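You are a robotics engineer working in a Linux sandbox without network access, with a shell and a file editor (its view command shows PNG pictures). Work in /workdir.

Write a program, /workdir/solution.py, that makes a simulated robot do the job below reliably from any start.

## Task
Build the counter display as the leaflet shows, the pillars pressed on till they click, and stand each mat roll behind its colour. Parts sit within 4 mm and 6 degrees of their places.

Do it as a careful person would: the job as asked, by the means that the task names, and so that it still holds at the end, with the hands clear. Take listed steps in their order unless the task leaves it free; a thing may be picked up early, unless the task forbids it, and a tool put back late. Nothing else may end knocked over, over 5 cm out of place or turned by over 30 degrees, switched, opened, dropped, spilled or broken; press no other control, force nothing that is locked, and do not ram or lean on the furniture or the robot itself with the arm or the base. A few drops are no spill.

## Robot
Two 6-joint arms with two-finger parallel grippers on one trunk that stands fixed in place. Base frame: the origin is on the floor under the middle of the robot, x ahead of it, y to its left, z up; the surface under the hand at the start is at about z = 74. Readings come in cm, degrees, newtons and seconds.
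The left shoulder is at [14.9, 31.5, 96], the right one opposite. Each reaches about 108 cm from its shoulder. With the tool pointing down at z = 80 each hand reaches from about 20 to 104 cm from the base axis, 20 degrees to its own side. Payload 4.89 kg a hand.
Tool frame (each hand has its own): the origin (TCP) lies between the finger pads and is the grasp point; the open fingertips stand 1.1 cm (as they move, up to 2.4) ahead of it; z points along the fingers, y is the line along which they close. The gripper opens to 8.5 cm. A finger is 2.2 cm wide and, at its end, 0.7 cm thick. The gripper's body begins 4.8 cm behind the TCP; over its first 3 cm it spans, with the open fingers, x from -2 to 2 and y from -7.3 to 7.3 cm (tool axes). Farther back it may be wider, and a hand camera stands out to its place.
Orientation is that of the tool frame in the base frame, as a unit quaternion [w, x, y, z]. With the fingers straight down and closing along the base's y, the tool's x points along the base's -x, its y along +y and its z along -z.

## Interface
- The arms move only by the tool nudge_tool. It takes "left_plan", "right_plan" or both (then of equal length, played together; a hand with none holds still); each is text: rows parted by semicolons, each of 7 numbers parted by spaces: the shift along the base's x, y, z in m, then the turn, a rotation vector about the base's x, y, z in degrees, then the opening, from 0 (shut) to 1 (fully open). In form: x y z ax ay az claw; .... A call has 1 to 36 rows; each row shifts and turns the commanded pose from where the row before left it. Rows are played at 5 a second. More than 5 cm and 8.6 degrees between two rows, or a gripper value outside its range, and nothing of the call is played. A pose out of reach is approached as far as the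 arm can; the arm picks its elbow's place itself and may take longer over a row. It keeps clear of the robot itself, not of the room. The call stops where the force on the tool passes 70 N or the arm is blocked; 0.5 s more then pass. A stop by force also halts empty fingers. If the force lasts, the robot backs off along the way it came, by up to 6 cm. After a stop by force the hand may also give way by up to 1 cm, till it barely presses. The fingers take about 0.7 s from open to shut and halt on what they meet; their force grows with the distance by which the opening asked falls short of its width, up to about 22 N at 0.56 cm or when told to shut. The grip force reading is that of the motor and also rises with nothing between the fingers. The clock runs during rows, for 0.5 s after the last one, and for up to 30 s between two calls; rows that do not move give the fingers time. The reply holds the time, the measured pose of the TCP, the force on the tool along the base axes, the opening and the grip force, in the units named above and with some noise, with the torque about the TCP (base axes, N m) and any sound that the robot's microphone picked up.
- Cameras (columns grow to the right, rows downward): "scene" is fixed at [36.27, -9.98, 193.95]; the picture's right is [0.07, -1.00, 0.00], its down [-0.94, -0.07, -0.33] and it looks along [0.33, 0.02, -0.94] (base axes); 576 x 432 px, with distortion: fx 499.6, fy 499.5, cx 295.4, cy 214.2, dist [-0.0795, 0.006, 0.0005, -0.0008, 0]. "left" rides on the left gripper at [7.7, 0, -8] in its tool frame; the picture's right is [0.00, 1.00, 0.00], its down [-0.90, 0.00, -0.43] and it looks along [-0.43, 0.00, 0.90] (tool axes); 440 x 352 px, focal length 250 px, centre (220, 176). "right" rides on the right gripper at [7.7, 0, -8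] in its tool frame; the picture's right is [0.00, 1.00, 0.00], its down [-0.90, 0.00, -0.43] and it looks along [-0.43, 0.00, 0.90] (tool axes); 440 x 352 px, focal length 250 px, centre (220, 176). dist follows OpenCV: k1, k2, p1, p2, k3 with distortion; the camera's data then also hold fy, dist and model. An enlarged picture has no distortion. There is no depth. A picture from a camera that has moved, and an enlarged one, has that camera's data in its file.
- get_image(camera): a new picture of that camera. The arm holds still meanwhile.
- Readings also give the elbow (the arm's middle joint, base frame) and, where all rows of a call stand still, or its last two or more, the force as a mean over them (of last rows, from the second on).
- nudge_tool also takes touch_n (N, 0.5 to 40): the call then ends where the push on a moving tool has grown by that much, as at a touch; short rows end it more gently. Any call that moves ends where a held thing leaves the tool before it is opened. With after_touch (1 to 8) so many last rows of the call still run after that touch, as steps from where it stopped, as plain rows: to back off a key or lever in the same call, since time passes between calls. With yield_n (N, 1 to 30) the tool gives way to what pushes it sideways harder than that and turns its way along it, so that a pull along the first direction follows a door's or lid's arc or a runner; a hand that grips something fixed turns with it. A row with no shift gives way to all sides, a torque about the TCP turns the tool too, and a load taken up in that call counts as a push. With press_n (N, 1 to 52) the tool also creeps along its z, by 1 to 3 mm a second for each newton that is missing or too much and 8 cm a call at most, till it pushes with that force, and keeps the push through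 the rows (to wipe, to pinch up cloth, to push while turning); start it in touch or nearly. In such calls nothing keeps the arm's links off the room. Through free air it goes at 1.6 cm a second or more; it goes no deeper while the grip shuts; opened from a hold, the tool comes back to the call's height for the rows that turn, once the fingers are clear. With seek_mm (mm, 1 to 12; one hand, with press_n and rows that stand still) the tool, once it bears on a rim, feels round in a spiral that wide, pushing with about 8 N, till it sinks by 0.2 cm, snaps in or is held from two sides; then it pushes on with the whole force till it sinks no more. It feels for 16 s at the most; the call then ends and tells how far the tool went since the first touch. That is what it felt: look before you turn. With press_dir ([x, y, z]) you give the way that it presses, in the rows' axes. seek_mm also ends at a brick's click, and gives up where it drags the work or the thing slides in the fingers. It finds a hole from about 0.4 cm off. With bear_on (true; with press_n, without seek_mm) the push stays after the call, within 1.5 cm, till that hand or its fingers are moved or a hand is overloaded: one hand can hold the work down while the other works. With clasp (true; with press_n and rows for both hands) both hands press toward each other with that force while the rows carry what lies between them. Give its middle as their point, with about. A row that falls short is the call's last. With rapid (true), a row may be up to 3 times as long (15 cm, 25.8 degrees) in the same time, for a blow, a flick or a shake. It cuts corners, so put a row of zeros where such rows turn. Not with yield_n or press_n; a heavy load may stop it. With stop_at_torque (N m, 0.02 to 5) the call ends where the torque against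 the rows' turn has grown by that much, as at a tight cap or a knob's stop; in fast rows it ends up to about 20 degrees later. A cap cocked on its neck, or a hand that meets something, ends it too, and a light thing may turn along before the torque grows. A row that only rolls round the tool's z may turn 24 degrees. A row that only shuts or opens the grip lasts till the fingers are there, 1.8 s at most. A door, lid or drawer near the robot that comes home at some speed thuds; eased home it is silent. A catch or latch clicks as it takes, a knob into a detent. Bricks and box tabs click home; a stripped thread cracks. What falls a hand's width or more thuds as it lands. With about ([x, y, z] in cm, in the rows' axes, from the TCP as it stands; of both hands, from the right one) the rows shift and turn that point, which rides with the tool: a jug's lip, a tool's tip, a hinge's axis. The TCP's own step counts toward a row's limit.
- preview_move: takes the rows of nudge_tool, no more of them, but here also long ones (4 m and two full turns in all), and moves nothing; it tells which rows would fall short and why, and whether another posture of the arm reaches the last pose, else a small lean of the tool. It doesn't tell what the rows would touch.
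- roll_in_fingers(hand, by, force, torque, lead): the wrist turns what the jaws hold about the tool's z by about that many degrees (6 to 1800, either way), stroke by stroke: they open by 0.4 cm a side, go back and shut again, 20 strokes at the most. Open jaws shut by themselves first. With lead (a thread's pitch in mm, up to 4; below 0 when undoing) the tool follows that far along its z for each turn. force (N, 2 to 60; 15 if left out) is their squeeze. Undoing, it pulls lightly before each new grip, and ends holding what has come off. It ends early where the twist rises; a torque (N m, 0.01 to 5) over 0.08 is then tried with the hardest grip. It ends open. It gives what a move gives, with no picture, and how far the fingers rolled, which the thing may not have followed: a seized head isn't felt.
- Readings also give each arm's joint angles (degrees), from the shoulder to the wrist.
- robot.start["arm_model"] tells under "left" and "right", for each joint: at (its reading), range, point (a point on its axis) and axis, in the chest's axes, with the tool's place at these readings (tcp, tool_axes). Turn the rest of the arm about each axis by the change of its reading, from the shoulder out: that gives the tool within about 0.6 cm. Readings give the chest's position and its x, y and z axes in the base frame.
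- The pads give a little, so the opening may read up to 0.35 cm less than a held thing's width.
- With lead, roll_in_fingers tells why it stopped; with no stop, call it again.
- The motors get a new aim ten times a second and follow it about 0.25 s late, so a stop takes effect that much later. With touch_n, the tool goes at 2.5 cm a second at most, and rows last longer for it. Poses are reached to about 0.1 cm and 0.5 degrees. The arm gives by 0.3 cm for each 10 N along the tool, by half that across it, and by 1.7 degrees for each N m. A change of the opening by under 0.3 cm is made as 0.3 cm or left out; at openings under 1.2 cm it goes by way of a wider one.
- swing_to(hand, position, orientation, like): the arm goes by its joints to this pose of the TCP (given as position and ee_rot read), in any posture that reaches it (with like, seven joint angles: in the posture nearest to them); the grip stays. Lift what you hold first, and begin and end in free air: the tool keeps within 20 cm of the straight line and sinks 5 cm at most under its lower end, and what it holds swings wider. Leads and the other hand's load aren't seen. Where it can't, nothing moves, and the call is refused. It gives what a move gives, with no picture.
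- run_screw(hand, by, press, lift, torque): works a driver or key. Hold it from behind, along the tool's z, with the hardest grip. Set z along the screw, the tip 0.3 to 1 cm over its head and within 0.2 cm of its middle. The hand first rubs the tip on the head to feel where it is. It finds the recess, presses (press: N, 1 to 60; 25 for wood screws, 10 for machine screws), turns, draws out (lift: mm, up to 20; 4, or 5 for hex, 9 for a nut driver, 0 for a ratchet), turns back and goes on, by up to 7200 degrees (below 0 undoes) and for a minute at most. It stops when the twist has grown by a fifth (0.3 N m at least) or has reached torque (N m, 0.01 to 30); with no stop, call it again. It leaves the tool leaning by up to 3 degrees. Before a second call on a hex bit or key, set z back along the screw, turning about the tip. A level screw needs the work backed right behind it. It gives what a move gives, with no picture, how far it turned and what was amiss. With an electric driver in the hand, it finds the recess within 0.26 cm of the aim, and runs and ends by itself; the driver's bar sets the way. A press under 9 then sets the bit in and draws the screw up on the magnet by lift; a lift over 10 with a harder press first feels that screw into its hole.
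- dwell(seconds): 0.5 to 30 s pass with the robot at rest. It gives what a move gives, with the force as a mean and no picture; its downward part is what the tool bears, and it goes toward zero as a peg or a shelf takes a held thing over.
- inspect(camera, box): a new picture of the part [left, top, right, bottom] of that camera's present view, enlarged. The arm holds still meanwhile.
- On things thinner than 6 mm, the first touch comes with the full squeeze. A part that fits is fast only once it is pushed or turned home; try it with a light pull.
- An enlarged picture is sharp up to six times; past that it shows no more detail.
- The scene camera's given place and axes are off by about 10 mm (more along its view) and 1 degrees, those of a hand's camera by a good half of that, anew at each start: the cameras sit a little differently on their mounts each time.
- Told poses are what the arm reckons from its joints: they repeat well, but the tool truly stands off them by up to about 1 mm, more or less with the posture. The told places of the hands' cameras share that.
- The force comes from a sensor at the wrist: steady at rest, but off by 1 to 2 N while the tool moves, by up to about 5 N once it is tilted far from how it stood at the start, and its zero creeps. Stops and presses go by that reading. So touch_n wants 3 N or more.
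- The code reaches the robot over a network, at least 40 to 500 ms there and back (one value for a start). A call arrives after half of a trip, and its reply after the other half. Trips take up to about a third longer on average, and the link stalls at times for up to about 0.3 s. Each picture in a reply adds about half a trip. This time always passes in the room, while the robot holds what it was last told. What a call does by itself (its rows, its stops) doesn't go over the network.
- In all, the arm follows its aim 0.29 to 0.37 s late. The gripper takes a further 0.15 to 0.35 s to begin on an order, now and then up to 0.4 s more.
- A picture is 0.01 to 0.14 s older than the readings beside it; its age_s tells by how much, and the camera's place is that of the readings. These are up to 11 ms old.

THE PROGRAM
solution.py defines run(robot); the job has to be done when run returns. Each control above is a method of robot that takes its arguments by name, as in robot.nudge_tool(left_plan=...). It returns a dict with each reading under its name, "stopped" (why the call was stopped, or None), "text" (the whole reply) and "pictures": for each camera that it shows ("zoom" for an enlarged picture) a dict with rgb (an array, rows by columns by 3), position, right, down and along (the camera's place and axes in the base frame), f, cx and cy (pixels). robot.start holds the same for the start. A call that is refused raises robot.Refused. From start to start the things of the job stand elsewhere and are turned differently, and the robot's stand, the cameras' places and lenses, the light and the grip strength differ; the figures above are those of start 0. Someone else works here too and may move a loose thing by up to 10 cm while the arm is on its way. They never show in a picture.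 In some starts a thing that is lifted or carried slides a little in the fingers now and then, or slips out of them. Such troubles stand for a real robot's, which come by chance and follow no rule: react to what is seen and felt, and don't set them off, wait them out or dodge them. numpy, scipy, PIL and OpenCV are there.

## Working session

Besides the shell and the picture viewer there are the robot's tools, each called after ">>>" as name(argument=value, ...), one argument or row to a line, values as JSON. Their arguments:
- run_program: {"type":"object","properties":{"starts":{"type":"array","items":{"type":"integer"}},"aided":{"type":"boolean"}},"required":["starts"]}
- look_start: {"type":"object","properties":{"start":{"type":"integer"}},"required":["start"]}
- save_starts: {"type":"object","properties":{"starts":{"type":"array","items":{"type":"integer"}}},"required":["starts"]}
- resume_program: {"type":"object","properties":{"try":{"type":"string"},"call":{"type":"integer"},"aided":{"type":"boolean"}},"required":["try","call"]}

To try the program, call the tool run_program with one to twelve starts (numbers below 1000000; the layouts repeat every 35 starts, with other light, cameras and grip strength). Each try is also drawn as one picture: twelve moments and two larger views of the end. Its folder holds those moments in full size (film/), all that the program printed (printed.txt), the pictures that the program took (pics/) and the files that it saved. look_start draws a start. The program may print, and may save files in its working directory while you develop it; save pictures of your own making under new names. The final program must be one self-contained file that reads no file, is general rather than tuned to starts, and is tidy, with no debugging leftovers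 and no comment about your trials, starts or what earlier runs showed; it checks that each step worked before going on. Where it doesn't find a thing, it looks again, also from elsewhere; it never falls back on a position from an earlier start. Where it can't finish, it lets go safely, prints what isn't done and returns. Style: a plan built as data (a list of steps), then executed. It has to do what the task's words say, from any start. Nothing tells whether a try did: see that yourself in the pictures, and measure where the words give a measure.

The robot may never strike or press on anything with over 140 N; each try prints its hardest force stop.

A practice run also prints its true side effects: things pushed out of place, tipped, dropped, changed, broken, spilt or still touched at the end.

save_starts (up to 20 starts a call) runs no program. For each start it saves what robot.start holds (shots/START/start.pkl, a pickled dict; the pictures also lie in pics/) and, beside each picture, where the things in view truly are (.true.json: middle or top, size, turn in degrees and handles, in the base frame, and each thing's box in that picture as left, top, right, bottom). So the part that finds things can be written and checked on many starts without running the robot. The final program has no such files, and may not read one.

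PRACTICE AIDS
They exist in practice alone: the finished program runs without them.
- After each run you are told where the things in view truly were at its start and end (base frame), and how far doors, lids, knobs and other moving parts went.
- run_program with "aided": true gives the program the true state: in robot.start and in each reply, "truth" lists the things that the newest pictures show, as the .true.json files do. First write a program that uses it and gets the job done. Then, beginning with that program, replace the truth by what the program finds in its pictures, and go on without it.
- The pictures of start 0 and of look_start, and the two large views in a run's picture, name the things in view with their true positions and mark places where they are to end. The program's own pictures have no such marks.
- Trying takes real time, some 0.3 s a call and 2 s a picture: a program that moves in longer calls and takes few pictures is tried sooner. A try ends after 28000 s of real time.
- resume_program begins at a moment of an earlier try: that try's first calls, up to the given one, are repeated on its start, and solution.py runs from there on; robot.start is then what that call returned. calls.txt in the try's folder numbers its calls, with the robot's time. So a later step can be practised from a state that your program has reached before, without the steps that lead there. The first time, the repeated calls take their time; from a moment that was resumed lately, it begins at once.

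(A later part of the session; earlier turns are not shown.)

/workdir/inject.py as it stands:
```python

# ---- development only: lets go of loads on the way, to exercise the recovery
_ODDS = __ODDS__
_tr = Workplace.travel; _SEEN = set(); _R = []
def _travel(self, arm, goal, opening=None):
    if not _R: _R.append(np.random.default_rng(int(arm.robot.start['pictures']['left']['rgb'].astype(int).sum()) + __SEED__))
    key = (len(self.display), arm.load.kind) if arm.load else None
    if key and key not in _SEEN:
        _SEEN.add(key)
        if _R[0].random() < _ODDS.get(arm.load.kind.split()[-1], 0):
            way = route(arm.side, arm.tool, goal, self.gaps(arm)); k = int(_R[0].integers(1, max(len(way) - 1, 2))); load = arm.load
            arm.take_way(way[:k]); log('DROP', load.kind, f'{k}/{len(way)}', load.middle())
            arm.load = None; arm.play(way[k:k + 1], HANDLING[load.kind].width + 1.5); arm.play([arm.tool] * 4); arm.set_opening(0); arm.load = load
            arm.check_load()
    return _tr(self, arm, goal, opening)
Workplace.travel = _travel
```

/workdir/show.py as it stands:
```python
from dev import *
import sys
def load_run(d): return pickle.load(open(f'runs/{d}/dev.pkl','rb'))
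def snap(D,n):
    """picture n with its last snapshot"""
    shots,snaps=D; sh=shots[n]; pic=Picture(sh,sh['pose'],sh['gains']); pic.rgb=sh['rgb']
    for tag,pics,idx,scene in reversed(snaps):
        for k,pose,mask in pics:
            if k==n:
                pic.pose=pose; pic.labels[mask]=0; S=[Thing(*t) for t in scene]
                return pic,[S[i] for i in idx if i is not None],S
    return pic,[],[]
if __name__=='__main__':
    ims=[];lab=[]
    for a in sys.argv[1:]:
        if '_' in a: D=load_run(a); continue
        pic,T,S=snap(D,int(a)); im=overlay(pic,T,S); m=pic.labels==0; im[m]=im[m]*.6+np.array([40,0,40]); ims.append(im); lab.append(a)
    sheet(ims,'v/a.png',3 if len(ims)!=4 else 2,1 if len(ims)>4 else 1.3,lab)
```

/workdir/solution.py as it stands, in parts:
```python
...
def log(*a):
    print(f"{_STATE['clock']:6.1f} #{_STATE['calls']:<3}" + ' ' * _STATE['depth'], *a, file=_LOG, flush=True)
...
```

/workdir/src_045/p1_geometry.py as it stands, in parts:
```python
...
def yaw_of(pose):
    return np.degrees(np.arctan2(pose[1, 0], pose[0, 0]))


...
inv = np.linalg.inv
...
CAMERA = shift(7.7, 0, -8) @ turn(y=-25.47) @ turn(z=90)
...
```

```bash
cd /workdir && cat src/p3_vision.py
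```

```text
# ---------------------------------------------------------------- pictures

TABLE_COLOUR = np.array([120, 150, 180], np.float32)
HUES = [(TABLE, -0.22, 0.18), (FLOOR, -0.27, -0.21), (WHITE, 0.02, -0.03), (WOOD, 0.22, -0.32),
        (RED, 1.0, -0.08), (PINK, 0.45, 0.13), (PURPLE, 0.4, 0.45), (PURPLE, 0.8, 0.7)]


def white_balance(colour, usual):
    """The gains that give the table its known colour; the usual ones where it hardly shows."""
    red, green, blue = colour.transpose(2, 0, 1)
    table = (blue > 1.2 * red) & (blue > 1.07 * green) & (green > 1.06 * red) & (blue > 80)
    return TABLE_COLOUR / np.median(colour[table], axis=0) if table.mean() > 0.15 else usual


def colour_labels(colour, clipped):
    """What each pixel shows. A channel that is clipped may in truth be brighter than it reads."""
    logs, misfit = np.log(colour + 6).transpose(2, 0, 1), []
    for _, redder, bluer in HUES:
        levels = np.stack([logs[0] - redder, logs[1], logs[2] - bluer])
        red, green, blue = np.where(clipped, 0.25 * levels + 0.75 * levels.max(0), levels)
        misfit.append((red - green) ** 2 + (blue - green) ** 2)
    labels = np.array([hue[0] for hue in HUES], np.uint8)[np.argmin(misfit, axis=0)]
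    light, blueness = colour.mean(2), logs[2] - logs[0]
    labels[(labels == WHITE) & (blueness > 0.08) & (light < 215) & ~clipped[0]] = TABLE
    labels[(labels & (WHITE | TABLE) > 0) & (light < 112 - 115 * blueness.clip(0, 0.5))] = DARK
    labels[clipped.all(0)] = WHITE
    return labels


class Picture:
    """A hand camera's picture: its colours, their labels and the camera's pose."""

    def __init__(self, shot, pose, gains):
        self.pose, self.focal = pose, shot["f"]
        self.centre = np.array([shot["cx"], shot["cy"]]) - 0.5
        self.size = np.array(shot["rgb"].shape[1::-1])
        colour = cv2.GaussianBlur(np.float32(shot["rgb"]), (0, 0), 0.7)
        self.gains = white_balance(colour, gains)
        self.colour = colour * self.gains
        self.labels = colour_labels(self.colour, colour.transpose(2, 0, 1) > 240)

    def project(self, points):
        local = (points - self.pose[:3, 3]) @ self.pose[:3, :3]
        depth = np.maximum(local[..., 2], 0.5)
        return self.focal * local[..., :2] / depth[..., None] + self.centre, depth

    def ahead(self, solid):
        """The corners of that part of a solid which lies ahead of the camera."""
        corners = solid.corners()
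        depth = (corners - self.pose[:3, 3]) @ self.pose[:3, 2] - 2
        front = depth > 0
        share = depth[front, None] / (depth[front, None] - depth[~front])
        cuts = corners[front, None] + share[..., None] * (corners[~front] - corners[front, None])
        return np.vstack([corners[front], cuts.reshape(-1, 3)])

    def read(self, image, pixels, mode=cv2.INTER_NEAREST):
        return cv2.remap(image, np.float32(pixels), None, mode, borderValue=0)

    def rays(self, step):
        """The directions, in the camera's frame, through the middles of squares so many pixels wide."""
        columns, rows = np.meshgrid(*(np.arange((step - 1) / 2, length, step) for length in self.size))
        rays = np.dstack([columns - self.centre[0], rows - self.centre[1], 0 * rows + self.focal])
        return rays / np.linalg.norm(rays, axis=2, keepdims=True)

    def blot(self, balls, margin):
        """Takes the labels off what these balls cover."""
        centres = apply(inv(self.pose), balls[:, :3])
        ahead = (centres[:, 2] > 0) & (np.linalg.norm(centres, axis=1) > balls[:, 3] + 3)
        centres, radii = centres[ahead], balls[ahead, 3] + margin
        along = self.rays(4) @ centres.T
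        covered = np.uint8(((centres ** 2).sum(1) - along ** 2 < radii ** 2).any(2))
        self.labels[cv2.resize(covered, self.size.tolist(), interpolation=cv2.INTER_NEAREST) > 0] = 0

    def labels_without(self, solids):
        labels = self.labels.copy()
        for corners in map(self.ahead, solids):
            if len(corners):
                hull = cv2.convexHull(np.int32(self.project(corners)[0] + 0.5))
                cv2.fillConvexPoly(labels, hull, 0)
                cv2.polylines(labels, [hull], True, 0, 3)
        return labels


# ---------------------------------------------------------------- searching the table

CELL = 0.5
GRID = np.stack(np.meshgrid(np.arange(48, 135, CELL), np.arange(-66, 66, CELL), indexing="ij"), -1)


def at_height(flat, height):
    return np.concatenate([flat, np.full(flat.shape[:-1] + (1,), TABLE_TOP + height)], -1)


def evidence(pictures, known, height, colours):
    """For each place at this height, how many pictures show: anything, these colours, others."""
    masks = [solid for thing in known for solid in thing.solids()
             if (solid.colours or WHITE | DARK | TABLE) & colours
             or solid.corners()[:, 2].max() > TABLE_TOP + height + 1]
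    points = at_height(GRID, height)
    labels = np.stack([p.read(p.labels_without(masks), p.project(points)[0]) for p in pictures])
    shown = (labels > 0, labels & colours > 0, (labels > 0) & (labels & (colours | FLOOR) == 0))
    return [np.float32(count.sum(0)) for count in shown]


def mean_over(region, counts):
    return cv2.filter2D(counts, -1, np.float32(region / region.sum()), borderType=cv2.BORDER_CONSTANT)


def table_share(pictures, known, width):
    """For each place, how much of a square this wide around it shows the bare table."""
    seen, table, _ = evidence(pictures, known, 0.0, TABLE)
    square = np.ones((int(width / CELL) | 1,) * 2)
    return mean_over(square, table / np.maximum(seen, 1)) / (mean_over(square, seen.clip(0, 1)) + 0.1)


def search(pictures, known, kind, rest, layers, yaws):
    """The likeliest places for a thing that rests so: its sections filled, their surroundings not."""
    reach = int((np.linalg.norm(Thing(kind, rest).corners()[:, :2], axis=1).max() + 2) / CELL)
    steps = np.arange(-reach, reach + 1) * CELL
    window = np.stack(np.meshgrid(steps, steps, indexing="ij"), -1)
    counts = [evidence(pictures, known, *layer) for layer in layers]
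    on_table = table_share(pictures, known, 12 + 2 * reach * CELL) > 0.12
    totals = []
    for yaw in yaws:
        thing, total = Thing(kind, shift(z=TABLE_TOP) @ turn(z=yaw) @ rest), 0
        for (height, _), (seen, alike, other) in zip(layers, counts):
            points = at_height(window, height)
            gap = thing.gap(points)
            for hole in thing.solids(HOLES):
                off_centre = np.linalg.norm((points - hole.pose[:3, 3])[..., :2], axis=-1)
                gap = np.maximum(gap, hole.half[0] - off_centre)
            inside, around = gap < 0.1, (gap > 0.4) & (gap < 1.4)
            filled = mean_over(inside, alike) / (mean_over(inside, seen) + 0.4)
            clear = (mean_over(around, other) + 0.1) / (mean_over(around, seen) + 0.2)
            total = total + on_table * filled * clear / len(layers)
        totals.append(total)
    best, turns = np.max(totals, axis=0), np.argmax(totals, axis=0)
    for _ in range(4):
        cell = np.unravel_index(best.argmax(), best.shape)
        pose = shift(*GRID[cell], TABLE_TOP) @ turn(z=yaws[turns[cell]]) @ rest
        yield best[cell], Thing(kind, pose)
        best = best * (np.linalg.norm(GRID - GRID[cell], axis=-1) > reach * CELL)


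# ---------------------------------------------------------------- fitting outlines

ROUGH, FINE = (1.2, 0.8, 0.5, 0.3), (0.5, 0.3, 0.2, 0.15)  # how far off edges are sought, in turn


def shows_edge_on(picture, solid):
    """Whether a solid is an upright board whose face hardly shows in the picture."""
    eye = apply(inv(solid.pose), picture.pose[:3, 3])
    away = np.linalg.norm(eye)
    facing = abs(eye[1]) / away
    breadth = 2 * np.median(solid.half) * facing * picture.focal / away
    return not solid.is_rod and solid.half[1] < 0.25 and (facing < 0.2 or breadth < 6)


def outline(picture, solid):
    """Points on a solid's outline and the outward directions there in the picture."""
    corners = picture.ahead(solid)
    if not len(corners) or shows_edge_on(picture, solid):
        return np.zeros((0, 3)), np.zeros((0, 2))
    pixels = picture.project(corners)[0]
    first = cv2.convexHull(np.float32(pixels), returnPoints=False)[:, 0]
    second = np.roll(first, -1)
    sides = pixels[second] - pixels[first]
    lengths = np.hypot(*sides.T) + 1e-9
    normals = sides[:, ::-1] * [1, -1] / lengths[:, None]
    lengths = np.minimum(lengths, 900)
    ends = np.cumsum(lengths)
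    along = np.linspace(0, ends[-1], int(max(ends[-1] / 6, 20)), endpoint=False)
    side = np.searchsorted(ends, along)
    left = ((ends[side] - along) / lengths[side])[:, None]
    return corners[first[side]] * left + corners[second[side]] * (1 - left), normals[side]


def hole_outline(picture, hole):
    """Points on the rim of what shows through a hole, and the directions into it."""
    corners = hole.corners()
    rims = picture.project(corners)[0].reshape(2, -1, 2)
    tangents = (np.roll(rims, -1, 1) - np.roll(rims, 1, 1)).reshape(-1, 2)
    normals = tangents[:, ::-1] * [1, -1] / (np.hypot(*tangents.T)[:, None] + 1e-9)
    normals *= np.sign((normals * (rims.mean(1, keepdims=True) - rims).reshape(-1, 2)).sum(1))[:, None]
    eye, local = apply(inv(hole.pose), picture.pose[:3, 3]), apply(inv(hole.pose), corners)
    opposite = local + (eye - local) * (2 * local[:, 2:] / (local[:, 2:] - eye[2]))
    shows = np.hypot(*opposite[:, :2].T) < hole.half[0]
    return corners[shows], normals[shows]


def expected_edges(picture, thing, scene):
    """The points of a thing's outline that should show: point, direction and inner colours."""
    eye, parts = picture.pose[:3, 3], []
    own = thing.solids()
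    around = [solid for other in scene if other is not thing for solid in other.solids()]
    rims = [(s, s, *outline(picture, s)) for s in own if s.colours]
    rims += [(own[0], hole, *hole_outline(picture, hole)) for hole in thing.solids(HOLES)]
    for owner, rim, points, normals in rims:
        pixels = picture.project(points)[0]
        inside = ((pixels > 3) & (pixels < picture.size - 4)).all(1)
        parts += [np.column_stack([points, normals, np.full((len(points), 2), [
            rim.colours, next(k for k, s in enumerate(own) if s is owner)])])[inside]]
    edges = np.vstack(parts)
    edges = edges[::len(edges) // 400 + 1]
    points, normals, colours, owners = edges[:, :3], edges[:, 3:5], np.uint8(edges[:, 5]), edges[:, 6]
    pixels, depth = picture.project(points)
    beside = points + (normals @ picture.pose[:3, :2].T) * (3 * depth / picture.focal)[:, None]
    solids = own + around
    others = owners != np.arange(len(solids))[:, None]
    margins = [-0.06] * len(own) + [0.1] * len(around)
    hidden = np.array([s.entry(eye, points, m) for s, m in zip(solids, margins)]) < 1 - 0.3 / depth
    behind = np.where(others, [s.entry(eye, beside, 0 if s.colours else -0.03) for s in solids], np.inf)
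    backdrop = np.array([s.colours for s in solids])[behind.argmin(0)] * np.isfinite(behind.min(0))
    shows = ~(hidden & others).any(0) & ((backdrop == 0) | (colours & backdrop != backdrop))
    return points[shows], normals[shows], colours[shows]


def measure_edges(picture, points, normals, colours, span):
    """How many pixels outward of each point its edge lies: NaN if none, nothing if unseen."""
    pixels, depth = picture.project(points)
    reach = np.maximum(span * picture.focal / depth, 2.0)
    steps = np.arange(-int(2 * reach.max()) - 6, int(2 * reach.max()) + 7) / 2
    lines = pixels[:, None] + steps[:, None] * normals[:, None]
    across = (normals[:, ::-1] * [1, -1])[:, None]
    profile = sum(picture.read(picture.colour, lines + k * across, cv2.INTER_LINEAR) for k in (-1, 0, 1))
    labels = picture.read(picture.labels, lines)
    change = (profile[:, 6:-4] - profile[:, 4:-6]) / 3
    tint = profile[:, :-10] / (np.linalg.norm(profile[:, :-10], axis=2, keepdims=True) + 1)
    slope = np.linalg.norm(change - 0.78 * tint * (change * tint).sum(2, keepdims=True), axis=2)
    dark, white = colours[:, None] == DARK, colours[:, None] == WHITE
    inner, outer = labels[:, :-10], labels[:, 10:]
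    outer = np.where(white & (outer & GAUDY > 0), 0, outer)  # a tag's rim would pass for the base's edge
    steps = steps[5:-5]
    step_out = (inner & colours[:, None] > 0) & (outer & colours[:, None] == 0) & (outer > 0)
    # The pillars mirror their surroundings and the base's sides are white too: there the shade tells.
    light = np.log(profile[..., 2] + 1)
    drop = (light[:, :-10] - light[:, 10:]) * (outer > 0)
    dimmed = (np.maximum.accumulate(light, 1) - light)[:, :-10] > 0.12
    step_out |= dark & (inner & (DARK | TABLE | WHITE) > 0) & (drop < -0.14)
    step_out |= white & (inner == WHITE) & (drop > 0.08)
    step_out &= ~(white & dimmed)
    # In a glare the wood is nearly white, but still warmer than what is beside it.
    warmth = np.log(profile[..., 0] + 1) - light
    cooler = (warmth[:, :-10] > 0.1) & (warmth[:, 10:] < np.minimum(warmth[:, :-10] - 0.13, 0.1))
    step_out |= (colours[:, None] == WOOD) & (inner == WHITE) & (outer > 0) & cooler
    peak = (slope >= np.roll(slope, 1, 1)) & (slope >= np.roll(slope, -1, 1)) & (slope > 3)
    merit = np.sqrt(slope) * step_out * peak * np.maximum(1 - (steps / reach[:, None]) ** 2, 0)
    best, row = merit.argmax(1).clip(1, len(steps) - 2), np.arange(len(points))
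    before, top, after = (slope[row, best + k] for k in (-1, 0, 1))
    offsets = steps[best] + 0.25 * (before - after) / np.minimum(before - 2 * top + after, -1e-6)
    middle = len(steps) // 2
    seen = (inner[:, middle] > 0) & (outer[:, middle] > 0)
    return np.where(merit[row, best] > 0, offsets, np.nan), seen


class Freedom:
    """One unknown motion that things or cameras share, each about its own pivot."""

    def __init__(self, movers, spread, pivots=None):
        self.movers, self.spread = movers, np.array(spread, float)
        pivots = pivots or [mover.pose for mover in movers]
        self.pivots = [inv(mover.pose) @ pivot for mover, pivot in zip(movers, pivots)]
        self.amount = np.zeros(6)

    def effect(self, mover, points, pulls):
        if mover not in self.movers:
            return np.zeros((len(points), 6))
        frame = mover.pose @ self.pivots[self.movers.index(mover)]
        twist = np.radians(np.cross(points - frame[:3, 3], pulls))
        return np.hstack([pulls @ frame[:3, :3], twist @ frame[:3, :3]]) * self.spread

    def move(self, amount):
        self.amount += amount
        for mover, pivot in zip(self.movers, self.pivots):
            mover.pose = mover.pose @ pivot @ offset(amount * self.spread) @ inv(pivot)


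def sliding(things, spread=2.0):
    """The freedom of things that may shift and turn together on the table."""
    pivot = shift(*things[0].middle())
    spin = 0 if things[0].is_rod() and not things[0].is_lying() else 8 * spread
    return Freedom(things, [spread, spread, 0, 0, 0, spin], [pivot] * len(things))


def fit(pictures, things, freedoms, scene, spans):
    """Moves things and cameras within their freedoms till the outlines lie on the edges seen."""
    for span in spans:
        effects, errors, weights = [np.zeros((0, 6 * len(freedoms)))], [np.zeros(0)], [np.zeros(0)]
        for picture, thing in product(pictures, things):
            points, normals, colours = expected_edges(picture, thing, scene)
            if len(points) < 5:
                continue
            offsets = measure_edges(picture, points, normals, colours, span)[0]
            found = np.isfinite(offsets)
            points, normals, offsets = points[found], normals[found], offsets[found]
            pixels, depth = picture.project(points)
            slant = -((pixels - picture.centre) * normals).sum(1) / picture.focal
            pulls = np.column_stack([normals, slant]) @ picture.pose[:3, :3].T
            noise = np.hypot(0.4 * depth / picture.focal, max(0.015, (span - 0.2) / 4))
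            effect = np.hstack([f.effect(thing, points, pulls) - f.effect(picture, points, pulls)
                                for f in freedoms])
            effects.append(effect / noise[:, None])
            errors.append(offsets * depth / picture.focal / noise)
            weights.append(np.full(len(points), min(1, 30 / (len(points) + 1))))
        effect, error, weight = np.vstack(effects), np.concatenate(errors), np.concatenate(weights)
        moved = np.concatenate([f.amount for f in freedoms])
        step = np.zeros(len(moved))
        for tolerance in (8, 4, 2, 1.5, 1.5):
            trusted = effect.T * weight / (1 + ((error - effect @ step) / tolerance) ** 2) ** 2
            step = np.linalg.solve(trusted @ effect + np.eye(len(step)), trusted @ error - moved)
        for freedom, amount in zip(freedoms, step.reshape(-1, 6)):
            freedom.move(amount)


def support(pictures, things, scene, span=0.15):
    """The share of the things' outlines that is seen where it is expected."""
    found = expected = 0
    for picture, thing in product(pictures, things):
        points, normals, colours = expected_edges(picture, thing, scene)
        if len(points):
            offsets, seen = measure_edges(picture, points, normals, colours, span)
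            found, expected = found + np.isfinite(offsets[seen]).sum(), expected + seen.sum()
    return found / (expected + 5)


def best_support(pictures, part, scene, span=0.15):
    return max(support([picture], [part], scene, span) for picture in pictures)


def likeness(picture, thing):
    """The share of a thing's area in a picture that has the colours which the thing has there."""
    solids, eye = thing.solids(), picture.pose[:3, 3]
    points = eye + picture.rays(4).reshape(-1, 3) @ picture.pose[:3, :3].T
    entries = np.array([solid.entry(eye, points, 0.02 * bool(solid.colours)) for solid in solids])
    colours = np.array([solid.colours for solid in solids])[entries.argmin(0)] * np.isfinite(entries.min(0))
    labels = picture.labels[2::4, 2::4].ravel()
    return np.count_nonzero(labels & colours) / (np.count_nonzero(labels * colours) + 1)


def needed(thing):
    """The support that confirms a thing. The deck needs more: a hole further on it looks alike."""
    return 0.72 if thing.kind == "deck" else 0.45


def follow(pictures, things, group, scene, spread=2.0):
    """Fits things near their place, and the group that moves along; tells whether they are there."""
    before, results = [member.pose for member in group], []
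    for spans, doubt in ((FINE, 0), ((1.2, 0.8) + FINE, 0.03)):
        fit(pictures, things, [sliding(group, spread)], scene, spans)
        results.append((support(pictures, things, scene) - doubt, [member.pose for member in group]))
        for member, pose in zip(group, before):
            member.pose = pose
        if results[-1][0] > 0.85:
            break
    score, poses = max(results, key=lambda result: result[0])
    if score > needed(things[0]):
        for member, pose in zip(group, poses):
            member.pose = pose
    return score > needed(things[0])


# ---------------------------------------------------------------- finding things

ALL_ROUND, HALF_ROUND = np.arange(0, 360, 6), np.arange(0, 180, 6)


def lying(radius, length):
    return shift(-length / 2, 0, radius) @ turn(y=90)


# For each kind the ways it may rest: its pose, the sections that give it away, the turns to try.
RESTS = {
    "base": [(np.eye(4), [(1.8, WHITE)], HALF_ROUND)],
    "deck": [(shift(z=height), [(height + 0.5, WOOD)], ALL_ROUND) for height in (0, 8)],
    "roll holder": [(np.eye(4), [(3.0, WOOD)], HALF_ROUND)],
    "card": [(shift(z=1.6), [(13.1, RED), (16.1, RED)], np.arange(-180, 0, 4))],
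    "leaflet": [(np.eye(4), [(0.3, WHITE | WOOD | PINK | RED)], np.arange(-126, -53, 4))],
    "pillar": [(np.eye(4), [(h, DARK) for h in (1.0, 3.0, 5.5)], [0]),
               (lying(1.0, 7.0), [(1.0, DARK)], np.arange(0, 360, 12))],
    **{kind: [(shift(z=0.6), [(15.4, colour)], [0]),
              (lying(1.6, 15.0), [(1.6, colour | WHITE)], np.arange(0, 180, 8))]
       for kind, colour in zip(COLUMNS, (RED, PINK, PURPLE))},
}


def variants(thing):
    """The poses that a search does not tell apart."""
    if thing.kind == "leaflet":
        return [Thing(thing.kind, thing.pose @ shift(x)) for x in (0, -6, 6)]
    if thing.kind == "pillar" and thing.is_lying():
        return [thing, Thing(thing.kind, thing.pose @ shift(z=6) @ turn(x=180))]
    return [thing]


def find(kind, pictures, known, rests=None):
    """The thing of this kind that the pictures show best besides the known ones, and how well."""
    best = (0, None)
    for rest in rests or RESTS[kind]:
        for score, thing in search(pictures, known, kind, *rest):
            if score < max(best[0], 0.15):
                break
            for guess in variants(thing):
                vague = (4, 3, 2) if kind == "leaflet" else ()
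                fit(pictures, [guess], [sliding([guess], 4.0)], known, vague + ROUGH)
                merit = np.sqrt(score) * support(pictures, [guess], known, 0.2)
                best = max(best, (merit, guess), key=lambda pair: pair[0])
    return best


HEIGHTS = np.arange(0.5, 26)
FLIPS = [np.eye(4), turn(x=180), turn(y=180), turn(z=180)]


def probes(part, dice):
    """A part's most telling solid, and points around its middle that have its colour or not."""
    body = part.solids()[0]
    solids = [solid for solid in part.solids() if solid.colours and not solid.colours & WHITE]
    points = part.middle() + dice.uniform(-1, 1, (4000, 3)) * (body.half + 2 * (body.half > 0.5))
    gap = np.min([solid.gap(points) for solid in solids], axis=0)
    for hole in part.solids(HOLES):
        gap = np.maximum(gap, hole.half[0] - np.hypot(*(points - hole.pose[:3, 3]).T[:2]))
    largest = max(solids, key=lambda solid: solid.half.prod())
    points -= largest.pose[:3, 3]
    return largest, points[gap < 0.1][:80], points[(gap > 0.6) & (gap < 2)][:120]


def search_space(pictures, known, kind):
    """The likeliest poses of a part at any height and slant: it is filled, its surroundings not."""
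    part, dice = Thing(kind, np.eye(4)), np.random.default_rng(0)
    core, inside, around = probes(part, dice)
    masks = [thing for thing in known if thing.kind != "base"]
    seen, alike, _ = np.stack([evidence(pictures, masks, h, core.colours) for h in HEIGHTS], -1)
    origin, steps = np.array([*GRID[0, 0], TABLE_TOP + HEIGHTS[0]]), np.array([CELL, CELL, 1])
    size = np.linalg.norm(part.solids()[0].half)
    promise = gaussian_filter((alike / (seen + 1)) ** 3, size / 5 / steps)
    promise *= table_share(pictures, known, 12 + 2 * size)[..., None] > 0.55
    promise[..., HEIGHTS > size + max(thing.middle()[2] - TABLE_TOP for thing in known)] = 0

    def share(points, turns, middles):
        cells = (points @ turns.as_matrix().transpose(0, 2, 1) + middles[:, None] - origin) / steps
        found, shown = (map_coordinates(counts, cells.T, order=1).mean(0) for counts in (alike, seen))
        return found / (shown + 0.5)

    for _ in range(5):
        spot = np.unravel_index(promise.argmax(), promise.shape) * steps + origin
        turns, middles = Rotation.random(3000, dice), np.tile(spot, (3000, 1))
        for spread in 0.3 * 0.7 ** np.arange(9):
            turns = Rotation.from_rotvec(dice.normal(0, spread, middles.shape)) * turns
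            middles = middles + dice.normal(0, spread * size, middles.shape)
            scores = share(inside, turns, middles) * (1 - share(around, turns, middles))
            best = np.argsort(-scores)[:50].repeat(16)
            turns, middles = turns[best], middles[best]
        pose = shift(*middles[0]) @ turn(*turns[0].as_rotvec(degrees=True))
        yield [Thing(kind, pose @ flip @ inv(core.pose)) for flip in FLIPS]
        promise[np.linalg.norm(GRID - spot[:2], axis=-1) < size] = 0


def tumbling(part, spread=2.0):
    """The freedom of a part that may have come to rest in any way."""
    return Freedom([part], [spread] * 3 + [8 * spread] * 3, [shift(*part.middle())])


def find_fallen(kind, pictures, known):
    """The part of this kind that the pictures show best in any pose, and its support."""
    best = (0, None)
    for guesses in search_space(pictures, known, kind):
        for guess in guesses:
            if kind not in ("pillar", "deck") or guess.pose[2, 2] > -0.5:  # not on peg or rail
                fit(pictures, [guess], [tumbling(guess)], known, (2, 1.5) + ROUGH + FINE)
                best = max(best, (support(pictures, [guess], known, 0.2), guess), key=lambda pair: pair[0])
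        if best[0] > 0.8:
            break
    return best


def look_for(kind, pictures, known, may_have_fallen):
    """A further thing of this kind, or None."""
    score, thing = find(kind, pictures, known)
    thing = thing if score > (0.42 if kind == "pillar" else 0.2) else None
    shown = support(pictures, [thing], known, 0.2) if thing else 0
    if may_have_fallen and shown < 0.85:
        rival_shown, rival = find_fallen(kind, pictures, known)
        if rival_shown > max(shown + 0.08, 0.72 if kind in ("pillar", "deck") else 0.55):
            return rival
    return thing


def adjust_cameras(pictures, marks, spans=(2, 1.5, 1, 1, 0.7, 0.5, 0.3)):
    """Fits some things and the mount of each hand's camera, given its pictures, to each other."""
    freedoms = [Freedom(own, [0.6] * 6) for own in pictures] + [sliding([mark]) for mark in marks]
    fit(sum(pictures, []), marks, freedoms, marks, spans)


def find_base(pictures):
    """Like find, for the base in the pictures of cameras that do not sit quite as told."""
    best = (0, None)
    for score, base in search(sum(pictures, []), [], "base", *RESTS["base"][0]):
        adjusted = [[copy(picture) for picture in own] for own in pictures]
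        adjust_cameras(adjusted, [base])
        every = sum(adjusted, [])
        face_front(base, every)
        best = max(best, (score * support(every, [base], []), base), key=lambda pair: pair[0])
    return best


def face_front(base, pictures):
    """Turns the model of the base so that its recesses lie where their rims show."""
    rims = np.vstack([1.7 * circle(24) + (x, y, 1.9) for x, y in RECESSES])

    def brightness(pose):
        values = []
        for picture in pictures:
            pixels = picture.project(apply(pose, rims)[None])[0]
            light = picture.read(picture.colour, pixels, cv2.INTER_LINEAR).mean(2)
            values.append(light[picture.read(picture.labels, pixels) & (WHITE | DARK) > 0])
        return np.concatenate(values + [[255]]).mean()

    base.pose = min(base.pose, base.pose @ turn(z=180), key=brightness)
```

```bash
cd /workdir && python3 show.py 051_start96 79 80 81 86 93 100 && cat runs/051_start96/printed.txt | tail -20
```

```text
pillar 4 on its stud: the pillar is not where it was
the back purple roll: the purple roll has slipped out of the fingers
the front purple roll: the fingers did not take the purple roll along
the front purple roll: the fingers did not take the purple roll along
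the front purple roll: the fingers did not take the purple roll along
the front purple roll: the fingers did not take the purple roll along
the front purple roll: the fingers did not take the purple roll along
gave up on the front purple roll
Not done: the front purple roll, the header card in its slot
```

View /workdir/v/a.png

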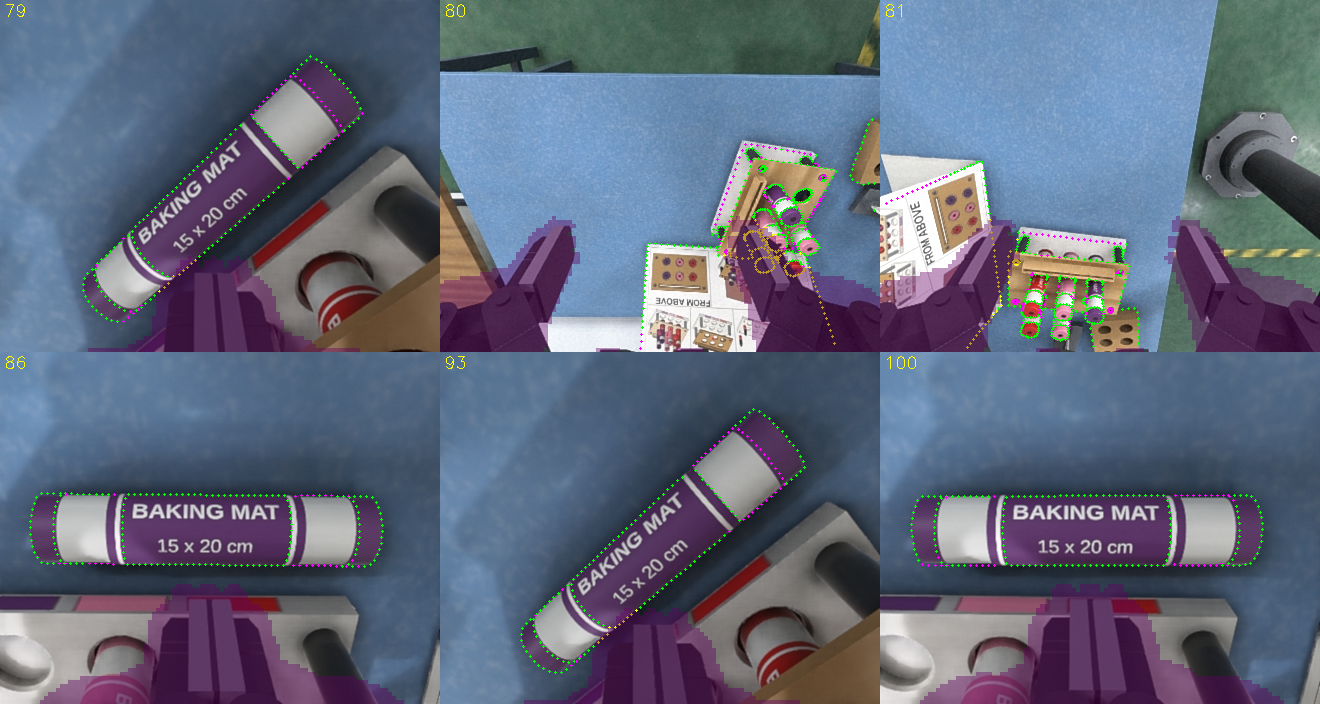

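```bash
cd /workdir && grep -l "slide_free\|drag" runs/*/log.txt | head -30; grep -h -B3 -A3 "slide_free" runs/*/log.txt | cut -c1-260 | head -80; cat mkdev.sh mkinj.sh; cat e64.py | head -40
```

```text
runs/037_start53/log.txt
runs/047_start29/log.txt
runs/047_start33/log.txt
runs/048_start29/log.txt
runs/049_start29/log.txt
runs/049_start30/log.txt
runs/050_start29/log.txt
runs/050_start33/log.txt
runs/050_start64/log.txt
runs/050_start68/log.txt
runs/051_start103/log.txt
runs/051_start134/log.txt
runs/051_start138/log.txt
runs/051_start96/log.txt
runs/051_start99/log.txt
 228.0 #74   LOCATE True base* 0.96 pill* 0.91 deck 0.98 leaf 0.92 card 0.86 red  0.68 pink 0.73 purp 0.69 red  0.76 pink 0.74 purp 0.72 roll 0.94 pill 0.83 pill 0.77 pill 0.93
 228.0 #74  STEP pillar 2 on its stud
 261.8 #77     . r 4    p [86.96, -6.84, 80.34] F [-0.4, -0.5, 1.9] gap 0.0
 267.5 #79    slide_free -> 
 311.7 #93      settle pillar False pic 23 moved [0 0 0] sup 0.19 err [.71 3.65 -.10] tilt 89.9/90
 311.7 #93     LOCATE True base* 0.96 pill* 0.88 deck 0.99 leaf 0.94 card 0.85 red  0.66 pink 0.76 purp 0.70 red  0.73 pink 0.77 purp 0.70 roll 0.95 pill 0.83 pill 0.79 pill 0.94
 340.1 #96     settle pillar True pic 29 moved [0 0 0] sup 0.95 err [0 .03 -.09] tilt 88.9/90
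#!/bin/bash
cd /workdir; (cat src/p*.py; echo; echo "_EXTRA=[n for n in ('press_home','examine','drag','drag_till','set_upright','press_with_fingertips','move_over','put_down','set_down','final_check','free_hands','hover','put_in','check_seat','fetch') if n in globals()]"; cat wrap.py) > solution.py; python3 -m py_compile solution.py
#!/bin/bash
cd /workdir; ./mkdev.sh; sed "s/__ODDS__/$1/; s/__SEED__/${2:-0}/" inject.py >> solution.py; python3 -m py_compile solution.py
from ed import *
between(J,'def drag_free(work, group, stance, partner=None):','# ---------------------------------------------------------------- putting in','''def drag_till(work, group, serves):
    """Drags things the shortest way to where they serve, as judged from their motion; False if none."""
    if group[0].is_rod():
        directions = [sign * group[0].pose[:3, 2] * (1, 1, 0) for sign in (1, -1)]
    else:
        directions = [apply(turn(z=aside), (-1, 0, 0)) for aside in sorted(range(-75, 76, 25), key=abs)]
    for length, direction in product(range(3, 25, 2), directions):
        way = length * direction
        if is_free(work, group, way) and serves(shift(*way)) and serves(shift(*way - direction)):
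            if drag(work, group, way):
                work.survey()
                return True
    return False


def pull_base(work, target):
    """Drags the base nearer unless a hand gets at this target, and the card's hand at the slot."""
    slot = Stance(Thing("card", work.display[0].pose @ CARD_PLACE), work.things, 2 * HEADROOM)
    sides = [side_of(card) for card in work.loose("card")]

    def serves(motion):
        now, later = (stance.moved(work.display, motion) for stance in (target, slot))
        return choose_grip(now, now)[0] < BLIND and all(later.is_served_by(side) for side in sides)

    return work.carrier().kind == "base" and not serves(np.eye(4)) and drag_till(work, work.display, serves)


def pull_part(work, source, target):
    """Drags a part that no grip serves for to where one does. The card needs one for its whole way."""
    group = with_holder(work, source.part)

    def serves(motion):
        moved = source.moved(group, motion)
        return choose_grip(moved, target if source.part.kind == "card" else moved)[0] < np.inf

    return can_be_dragged(group[-1]) and not serves(np.eye(4)) and drag_till(work, group, serves)


''')
```

```bash
cd /workdir && cat > t84.py <<'E'
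from show import *
D=load_run('051_start96')
for tag,pics,idx,scene in D[1]:
    if pics and pics[0][0]==79:
        for k,p,s in scene: print(k,p[:3,3],p[:3,2],round(yaw_of(p)))
        pickle.dump(scene,open('scene96.pkl','wb'))
print([ (t['name'],t['centre'],t.get('yaw'),t.get('tilt')) for t in D[0][79]['truth']])
print(D[0][79]['pose']@inv(CAMERA))
E
python3 t84.py; cat exp1.py | head -40; cat mc.py
```

```text
base [83.13 -2.62 74.  ] [0. 0. 1.] 171
pillar [94.32  1.31 76.  ] [-0.  0.  1.] 21
pillar [92.46 -9.94 76.  ] [ 0. -0.  1.] 6
pillar [73.8  4.7 76. ] [-0.  0.  1.] 21
pillar [71.94 -6.54 76.  ] [-0.  0.  1.] 21
deck [83.13 -2.62 82.  ] [0. 0. 1.] 171
red roll [88.59 -5.14 75.2 ] [-0. -0.  1.] 21
red roll [89.54  0.58 75.2 ] [-0.  0.  1.] -54
pink roll [82.87 -4.2  75.2 ] [-0. -0.  1.] 21
pink roll [83.82  1.53 75.2 ] [-0. -0.  1.] -54
leaflet [110.36  -7.59  74.  ] [0. 0. 1.] -95
card [86.  30.6 75.6] [0. 0. 1.] -101
purple roll [77.15 -3.25 75.2 ] [-0.  0.  1.] -24
roll holder [71.36 26.02 74.  ] [0. 0. 1.] 94
purple roll [96.54  7.23 75.6 ] [-0.99  0.17  0.  ] 170
card holder [86.  30.6 74. ] [0. 0. 1.] -101
[('display base', [83.1, -2.5, 75.5], 171.0, 0), ('mat roll', [89.5, 0.7, 82.7], 130.0, 0), ('mat roll', [88.6, -4.9, 82.7], 90.0, 0), ('header card', [86.1, 30.7, 83.1], -101.0, 0), ('mat roll', [83.8, 1.7, 82.7], -95.0, 0), ('mat roll', [82.8, -4.0, 82.7], 155.0, 0), ('hole deck', [83.1, -2.6, 83.3], 171.0, 0), ('mat roll', [77.1, -3.1, 82.7], -60.0, 0), ('mat roll', [89.1, 8.5, 75.6], -100.0, 90), ('pillar', [92.5, -9.8, 79.6], -179.0, 0), ('pillar', [71.9, -6.5, 79.6], 126.0, 0), ('pillar', [73.8, 4.8, 79.6], -179.0, 0), ('pillar', [94.3, 1.5, 79.6], -161.0, 0), ('card holder', [86.1, 30.7, 75.7], -101.0, 0), ('leaflet', [110.3, -7.4, 87.3], -95.0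, 0), ('roll holder', [71.3, 26.1, 75.6], -86.0, 0)]
[[ 0.82  0.57 -0.   87.9 ]
 [ 0.57 -0.82  0.01  8.39]
 [-0.   -0.01 -1.   84.09]
 [ 0.    0.    0.    1.  ]]

_play = Arm.play
def _pl(s, poses, opening=None, **o):
    if 'press_n' in o and len(poses) > 3:
        n = len(poses) // 4 + 1; r = False
        for k in range(0, len(poses), n):
            rows = [placed(p, [*p[:2, 3], s.tool[2, 3]]) for p in poses[k:k + n]]
            rep = {}
            _c = s.call
            def c(control, **a):
                rep.update(_c(control, **a)); return rep
            s.call = c; r = _play(s, rows, opening, **o); del s.call
            log('  drag', s.tool[:3, 3], f'tilt {np.degrees(np.arccos(-s.tool[2, 2])):.0f}', 'F', rep[s.side + '_wrist_force'], rep['stopped'])
        return r
    return _play(s, poses, opening, **o)
Arm.play = _pl
DRAG_FORCE = 12
def _truth(work):
    for x in {(x['name'], tuple(x['centre'])): x for p in _PICS[-6:] for x in p.truth}.values():
        if x['name'] in ('display base', 'hole deck', 'card holder'): log('   ', x['name'], x['centre'], x['yaw'], x['tilt'])
def _run(robot):
    work = Workplace(robot); get_ready(work); _truth(work)
    for kind, way in (('card', (-5, 0, 0)), ('deck', (0, -6, 0)), ('base', (9, 0, 0)), ('base', (-10, 0, 0))):
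        try:
            group = work.display if kind == 'base' else with_holder(work, work.loose(kind)[0])
            log('DRAG', kind, drag(work, group, np.array(way, float)))
        except Trouble as t: log('trouble', t)
        work.survey(); _truth(work)
    work.park_both()
"""Monte Carlo of the planning side of fetch() over hard layouts."""
import sys
from lay import *
from multiprocessing import Pool
import lay,dev
G=dev.__dict__
def gen(seed):
    r=np.random.default_rng(seed)
    while True:
        bx,by=r.uniform(76,92),r.uniform(-12,15)
        K=[Thing('base',shift(bx,by,74)@turn(z=r.uniform(-180,180))),
           Thing('deck',shift(bx+r.uniform(-4,12),by-r.uniform(24,39),74)@turn(z=r.uniform(-180,180)))]
        C=shift(bx+r.uniform(4,25),by+r.uniform(22,39),74)@turn(z=r.uniform(-126,-63))
        K+=[Thing('card',C@shift(z=1.6)),Thing('card holder',C)]
        H=shift(bx+r.uniform(-13,4),by+r.uniform(22,33),74)@turn(z=r.uniform(-120,-69)); K.append(Thing('roll holder',H))
        K.append(Thing('leaflet',shift(bx+r.uniform(27,36),by-r.uniform(0,18),74)@turn(z=r.uniform(-104,-77))))
        for k in range(4):
            K.append(Thing('pillar',shift(bx-r.uniform(4,15),by-r.uniform(11,38),74)@turn(z=r.uniform(0,360))@(lying(1,7.1) if r.random()<.4 else np.eye(4))))
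        def ok(t,room): return room_around(t,[o for o in K if o is not t and {t.kind,o.kind}!={'card','card holder'}])>room
        if not all(ok(t,2.0) for t in K if t.kind!='leaflet'): continue
        who=K[r.choice([0,0,1,1,1,6])]; p=who.pose
        for _ in range(20):
            a=r.uniform(0,6.3); d=r.uniform(5,10); who.pose=shift(d*np.cos(a),d*np.sin(a))@p
            if ok(who,1.5): break
        else: who.pose=p
        kinds=r.permutation(list(COLUMNS)*2)
        K+=[Thing(str(k),H@shift(x,y,.6)) for k,(x,y) in zip(kinds,[(x,y) for y in(-2.9,2.9) for x in(5.8,0,-5.8)])]
        return K
class FA:
    pass
def world(K):
    w=Workplace.__new__(Workplace); w.arms={}; w.homes={}; w.notes=[]
    for side in MIRROR:
        a=Arm.__new__(Arm); a.side=side; a.load=None; a.in_hand=None; a.gap=a.opening=8.5; a.tool=mirrored(side,PARKED); w.arms[side]=a
    w.things=K; w.display=[K[0]]; w.tried=[]; w.setbacks=0; w.dice=np.random.default_rng(0)
    w.table=cv2.convexHull(np.float32([[K[0].pose[0,3]-25,-58],[K[0].pose[0,3]-25,60],[130,60],[130,-58]]))
    w.survey=lambda:None
    return w
def _play(s,poses,opening=None,**o):
    if opening is not None:
        s.gap=s.opening=opening
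        if opening==0 and getattr(s,'on',None): s.gap=HANDLING[s.on].width
    if not reachable(s.side,poses).all(): s.w.notes.append('unreach')
    s.set_tool(poses[-1]); return False
def _feel(s,goal,force,step=.5):
    s.set_tool(straight(s.tool,goal,.6)[0]); return True
Arm.play=_play; Arm.feel=_feel
def _look(work,arm,group):
    if group[0].kind=='card': watch(work,arm,group[:1])
G['look_closely']=_look; G['examine']=lambda *a:None
def _pick(work,arm,source,number):
    part=source.part; group=with_holder(work,part); _look(work,arm,group)
    arm.tool=source.best(arm.side,number)[1]; hold=source.handling.grips[number][1]
    on=inv(part.pose)@arm.tool
    twin=min(source.handling.twins,key=lambda t:np.abs(inv(t@hold)@on-np.eye(4)).sum()); part.pose=part.pose@twin
    m=between_pads(arm.tool,part.pose,hold)@inv(part.pose)
    for t in group: t.pose=m@t.pose
    arm.gap=source.handling.width; arm.hold(part); arm.grip,arm.origin=number,part.pose
    arm.go(shift(z=source.rise+.5)@arm.tool)
def _release(arm,pose):
    part=arm.load; arm.set_tool(pose@inv(arm.in_hand)); let_go(arm,part)
def _set(work,arm,pose):
    work.notes.append('over:'+arm.load.kind[:4]); part=arm.load
    rise=rise_to_free(Thing(part.kind,pose),work.all_but(part)); work.park(work.other(arm))
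    work.travel(arm,shift(z=rise+HEADROOM)@pose@inv(arm.in_hand)); _release(arm,pose)
def _fit(work,step):
    arm,part=G['fetch'](work,step); seat,rise=hover(work,arm,step.place); _release(arm,work.carrier().pose@seat); step.finish(work,part)
_drag=drag
def _dr(work,group,way):
    r=_drag(work,group,way)
    if r: work.notes.append(f'drag:{group[0].kind}{np.round(way[:2])}')
    return r
G.update(pick_up=_pick,set_down=_set,fit_part=_fit,drag=_dr)
def one(seed):
    t0=time.time(); K=gen(seed); w=world(K); home=K[3].pose; desc=' '.join('%s %.0f %.0f %.0f'%(t.kind,*t.pose[:2,3],yaw_of(t.pose)) for t in K[:3])
    for a in w.arms.values(): a.w=w
    res='ok'
    for step in make_plan(K[0]):
        w.tried=[]
        for w.setbacks in range(ATTEMPTS):
            try:
                if w.setbacks: free_hands(w,keep='card' if w.setbacks!=3 else None)
                if step.is_open(w): step.do(w)
                break
            except Trouble as e: w.notes.append(f'!{e}')
        else: res='FAIL '+step.name; break
    h=w.loose('card holder')[0]
    return seed,res,desc,w.notes,distance(h.pose,home),abs(turn_between(h.pose,home)[2]),time.time()-t0
if __name__=='__main__':
    with Pool(2) as p:
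        for r in p.imap_unordered(one,range(int(sys.argv[1]),int(sys.argv[2])) if len(sys.argv)==3 and ',' not in sys.argv[1] else eval(sys.argv[1])):
            n=[x for i,x in enumerate(r[3]) if x not in r[3][:i]]
            print(r[0],r[1],'|',r[2],'|',n,'| holder %.1f %.0f  %.0fs'%r[4:],flush=True)
```

```bash
cd /workdir && cat > exp2.py <<'E'

def _roll(robot):
    r = robot.get_image(camera='left')
    return [(x['centre'], x['yaw']) for x in r['truth'] if x['name'] == 'mat roll' and x['tilt'] > 45]
def _run(robot):
    d = np.array([-0.99, 0.17, 0])
    log(_roll(robot))
    for force in (3, 5, 10, 16):
        for sign in (1, -1):
            for k in range(3):
                row = ' '.join(f'{v:.5f}' for v in (*(sign * d * 0.5 / 100), 0, 0, 0, 0))
                r = robot.nudge_tool(left_plan='; '.join([row] * 3), press_n=force, press_dir=[0, 0, -1])
                log(force, sign, r['left_position'], r['left_wrist_force'], r['stopped'])
            log(_roll(robot))
E
./mkdev.sh && cat exp2.py >> solution.py
```

```text
(no output)
```

>>> resume_program(
  try="051_start96",
  call=283,
  aided=true,
)

```text
start 96: the program ran to its end; ended at 746 s after 33 calls; force stops 0; side effects: cd purple1 is still touched; picture: runs/052_start96/film.png
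truly, at the start (base frame, cm): display base middle [83.1, -2.8, 75.5], turned 173.0 degrees; mat roll middle [74.2, 26.3, 82.1], turned 65.0 degrees; mat roll middle [68.9, 20.1, 82.1], turned 115.0 degrees; header card middle [86.1, 30.7, 83.1], turned -101.0 degrees; mat roll middle [68.0, 31.6, 82.1], turned -85.0 degrees; mat roll middle [74.7, 20.5, 82.1], turned 165.0 degrees; hole deck middle [86.4, -44.0, 75.3], turned 170.0 degrees; mat roll middle [73.8, 32.1, 82.1], turned -35.0 degrees; mat roll middle [68.5, 25.8, 82.1], turned 15.0 degrees; pillar middle [75.6, -20.0, 75.0], turned 88.0 degrees; pillar middle [67.2, -21.9, 75.0], turned 166.0 degrees; pillar middle [74.4, -29.4, 75.0], turned 56.0 degrees; pillar middle [62.5, -38.3, 75.0], turned -62.0 degrees; roll holder middle [71.3, 26.1, 75.6], turned -85.0 degrees
truly, at the end (base frame, cm): display base middle [83.1, -2.5, 75.5], turned 171.0 degrees; mat roll middle [89.5, 0.7, 82.7], turned 130.0 degrees; mat roll middle [88.6, -4.9, 82.7], turned 90.0 degrees; header card middle [86.1, 30.7, 83.1], turned -101.0 degrees; mat roll middle [83.8, 1.7, 82.7], turned -95.0 degrees; mat roll middle [82.8, -4.0, 82.7], turned 155.0 degrees; hole deck middle [83.1, -2.6, 83.3], turned 171.0 degrees; mat roll middle [77.1, -3.1, 82.7], turned -60.0 degrees; mat roll middle [89.1, 8.5, 75.4], turned -100.0 degrees; pillar middle [92.5, -9.8, 79.6], turned -179.0 degrees; pillar middle [71.9, -6.5, 79.6], turned 126.0 degrees; pillar middle [73.8, 4.8, 79.6], turned -179.0 degrees; pillar middle [94.3, 1.5, 79.6], turned -161.0 degrees; card holder middle [86.1, 30.7, 75.7], turned -101.0 degrees; roll holder middle [71.3, 26.1, 75.6], turned -86.0 degrees; leaflet middle [110.3, -7.4, 87.3],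 turned -95.0 degrees
```

```bash
cd /workdir && cut -c1-200 runs/052_start96/log.txt
```

```text
   0.0 #1   [([89.1, 8.5, 75.5], -100.0)]
 712.4 #2   3 1 [87.79, 8.77, 79.46] [0.5, -1.0, 1.8] None
 713.8 #3   3 1 [86.24, 9.01, 79.41] [2.0, 0.0, 2.4] None
 715.2 #4   3 1 [84.75, 9.24, 79.36] [0.7, -0.8, 2.7] None
 715.2 #5   [([89.1, 8.5, 75.5], -100.0)]
 716.8 #6   3 -1 [86.2, 9.01, 79.42] [-1.7, -0.5, 3.8] None
 718.2 #7   3 -1 [87.68, 8.76, 79.41] [-2.2, -0.3, 4.8] None
 719.6 #8   3 -1 [89.23, 8.52, 79.37] [-2.9, -0.1, 5.8] None
 719.6 #9   [([89.1, 8.5, 75.5], -100.0)]
 721.2 #10  5 1 [87.85, 8.76, 79.33] [2.7, -1.0, 4.5] None
 722.6 #11  5 1 [86.32, 8.98, 79.34] [2.6, -1.2, 3.8] None
 724.0 #12  5 1 [84.81, 9.24, 79.33] [2.2, -0.6, 4.6] None
 724.0 #13  [([89.1, 8.5, 75.5], -100.0)]
 725.6 #14  5 -1 [86.16, 8.97, 79.34] [-1.6, -0.6, 3.2] None
 727.0 #15  5 -1 [87.7, 8.77, 79.31] [-3.2, 0.5, 4.7] None
 728.4 #16  5 -1 [89.2, 8.49, 79.32] [-3.6, -0.2, 5.7] None
 728.4 #17  [([89.1, 8.5, 75.4], -100.0)]
 730.0 #18  10 1 [88.0, 8.7, 79.23] [4.8, -1.3, 8.0] None
 731.4 #19  10 1 [86.46, 8.98, 79.24] [4.9, -2.4, 9.6] None
 732.8 #20  10 1 [85.02, 9.23, 79.22] [5.3, -1.9, 10.6] None
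 732.8 #21  [([89.1, 8.5, 75.4], -100.0)]
 734.4 #22  10 -1 [86.14, 8.99, 79.23] [-6.7, 1.3, 12.3] None
 735.8 #23  10 -1 [87.65, 8.77, 79.2] [-5.6, 0.2, 9.7] None
 737.2 #24  10 -1 [89.12, 8.5, 79.21] [-6.7, 0.0, 10.8] None
 737.2 #25  [([89.1, 8.5, 75.4], -100.0)]
 738.8 #26  16 1 [88.15, 8.73, 79.15] [7.5, -1.9, 13.8] None
 740.2 #27  16 1 [86.61, 8.98, 79.15] [7.7, -2.2, 13.2] None
 741.6 #28  16 1 [85.17, 9.2, 79.13] [9.2, -2.5, 16.4] None
 741.6 #29  [([89.1, 8.5, 75.4], -100.0)]
 743.2 #30  16 -1 [86.15, 8.99, 79.12] [-9.2, 0.4, 16.9] None
 744.6 #31  16 -1 [87.59, 8.75, 79.13] [-9.2, 1.3, 15.8] None
 746.0 #32  16 -1 [89.11, 8.53, 79.12] [-8.5, 1.0, 14.8] None
 746.0 #33  [([89.1, 8.5, 75.4], -100.0)]
 746.0 #33  END real 22s cpu 0s pics 0
```

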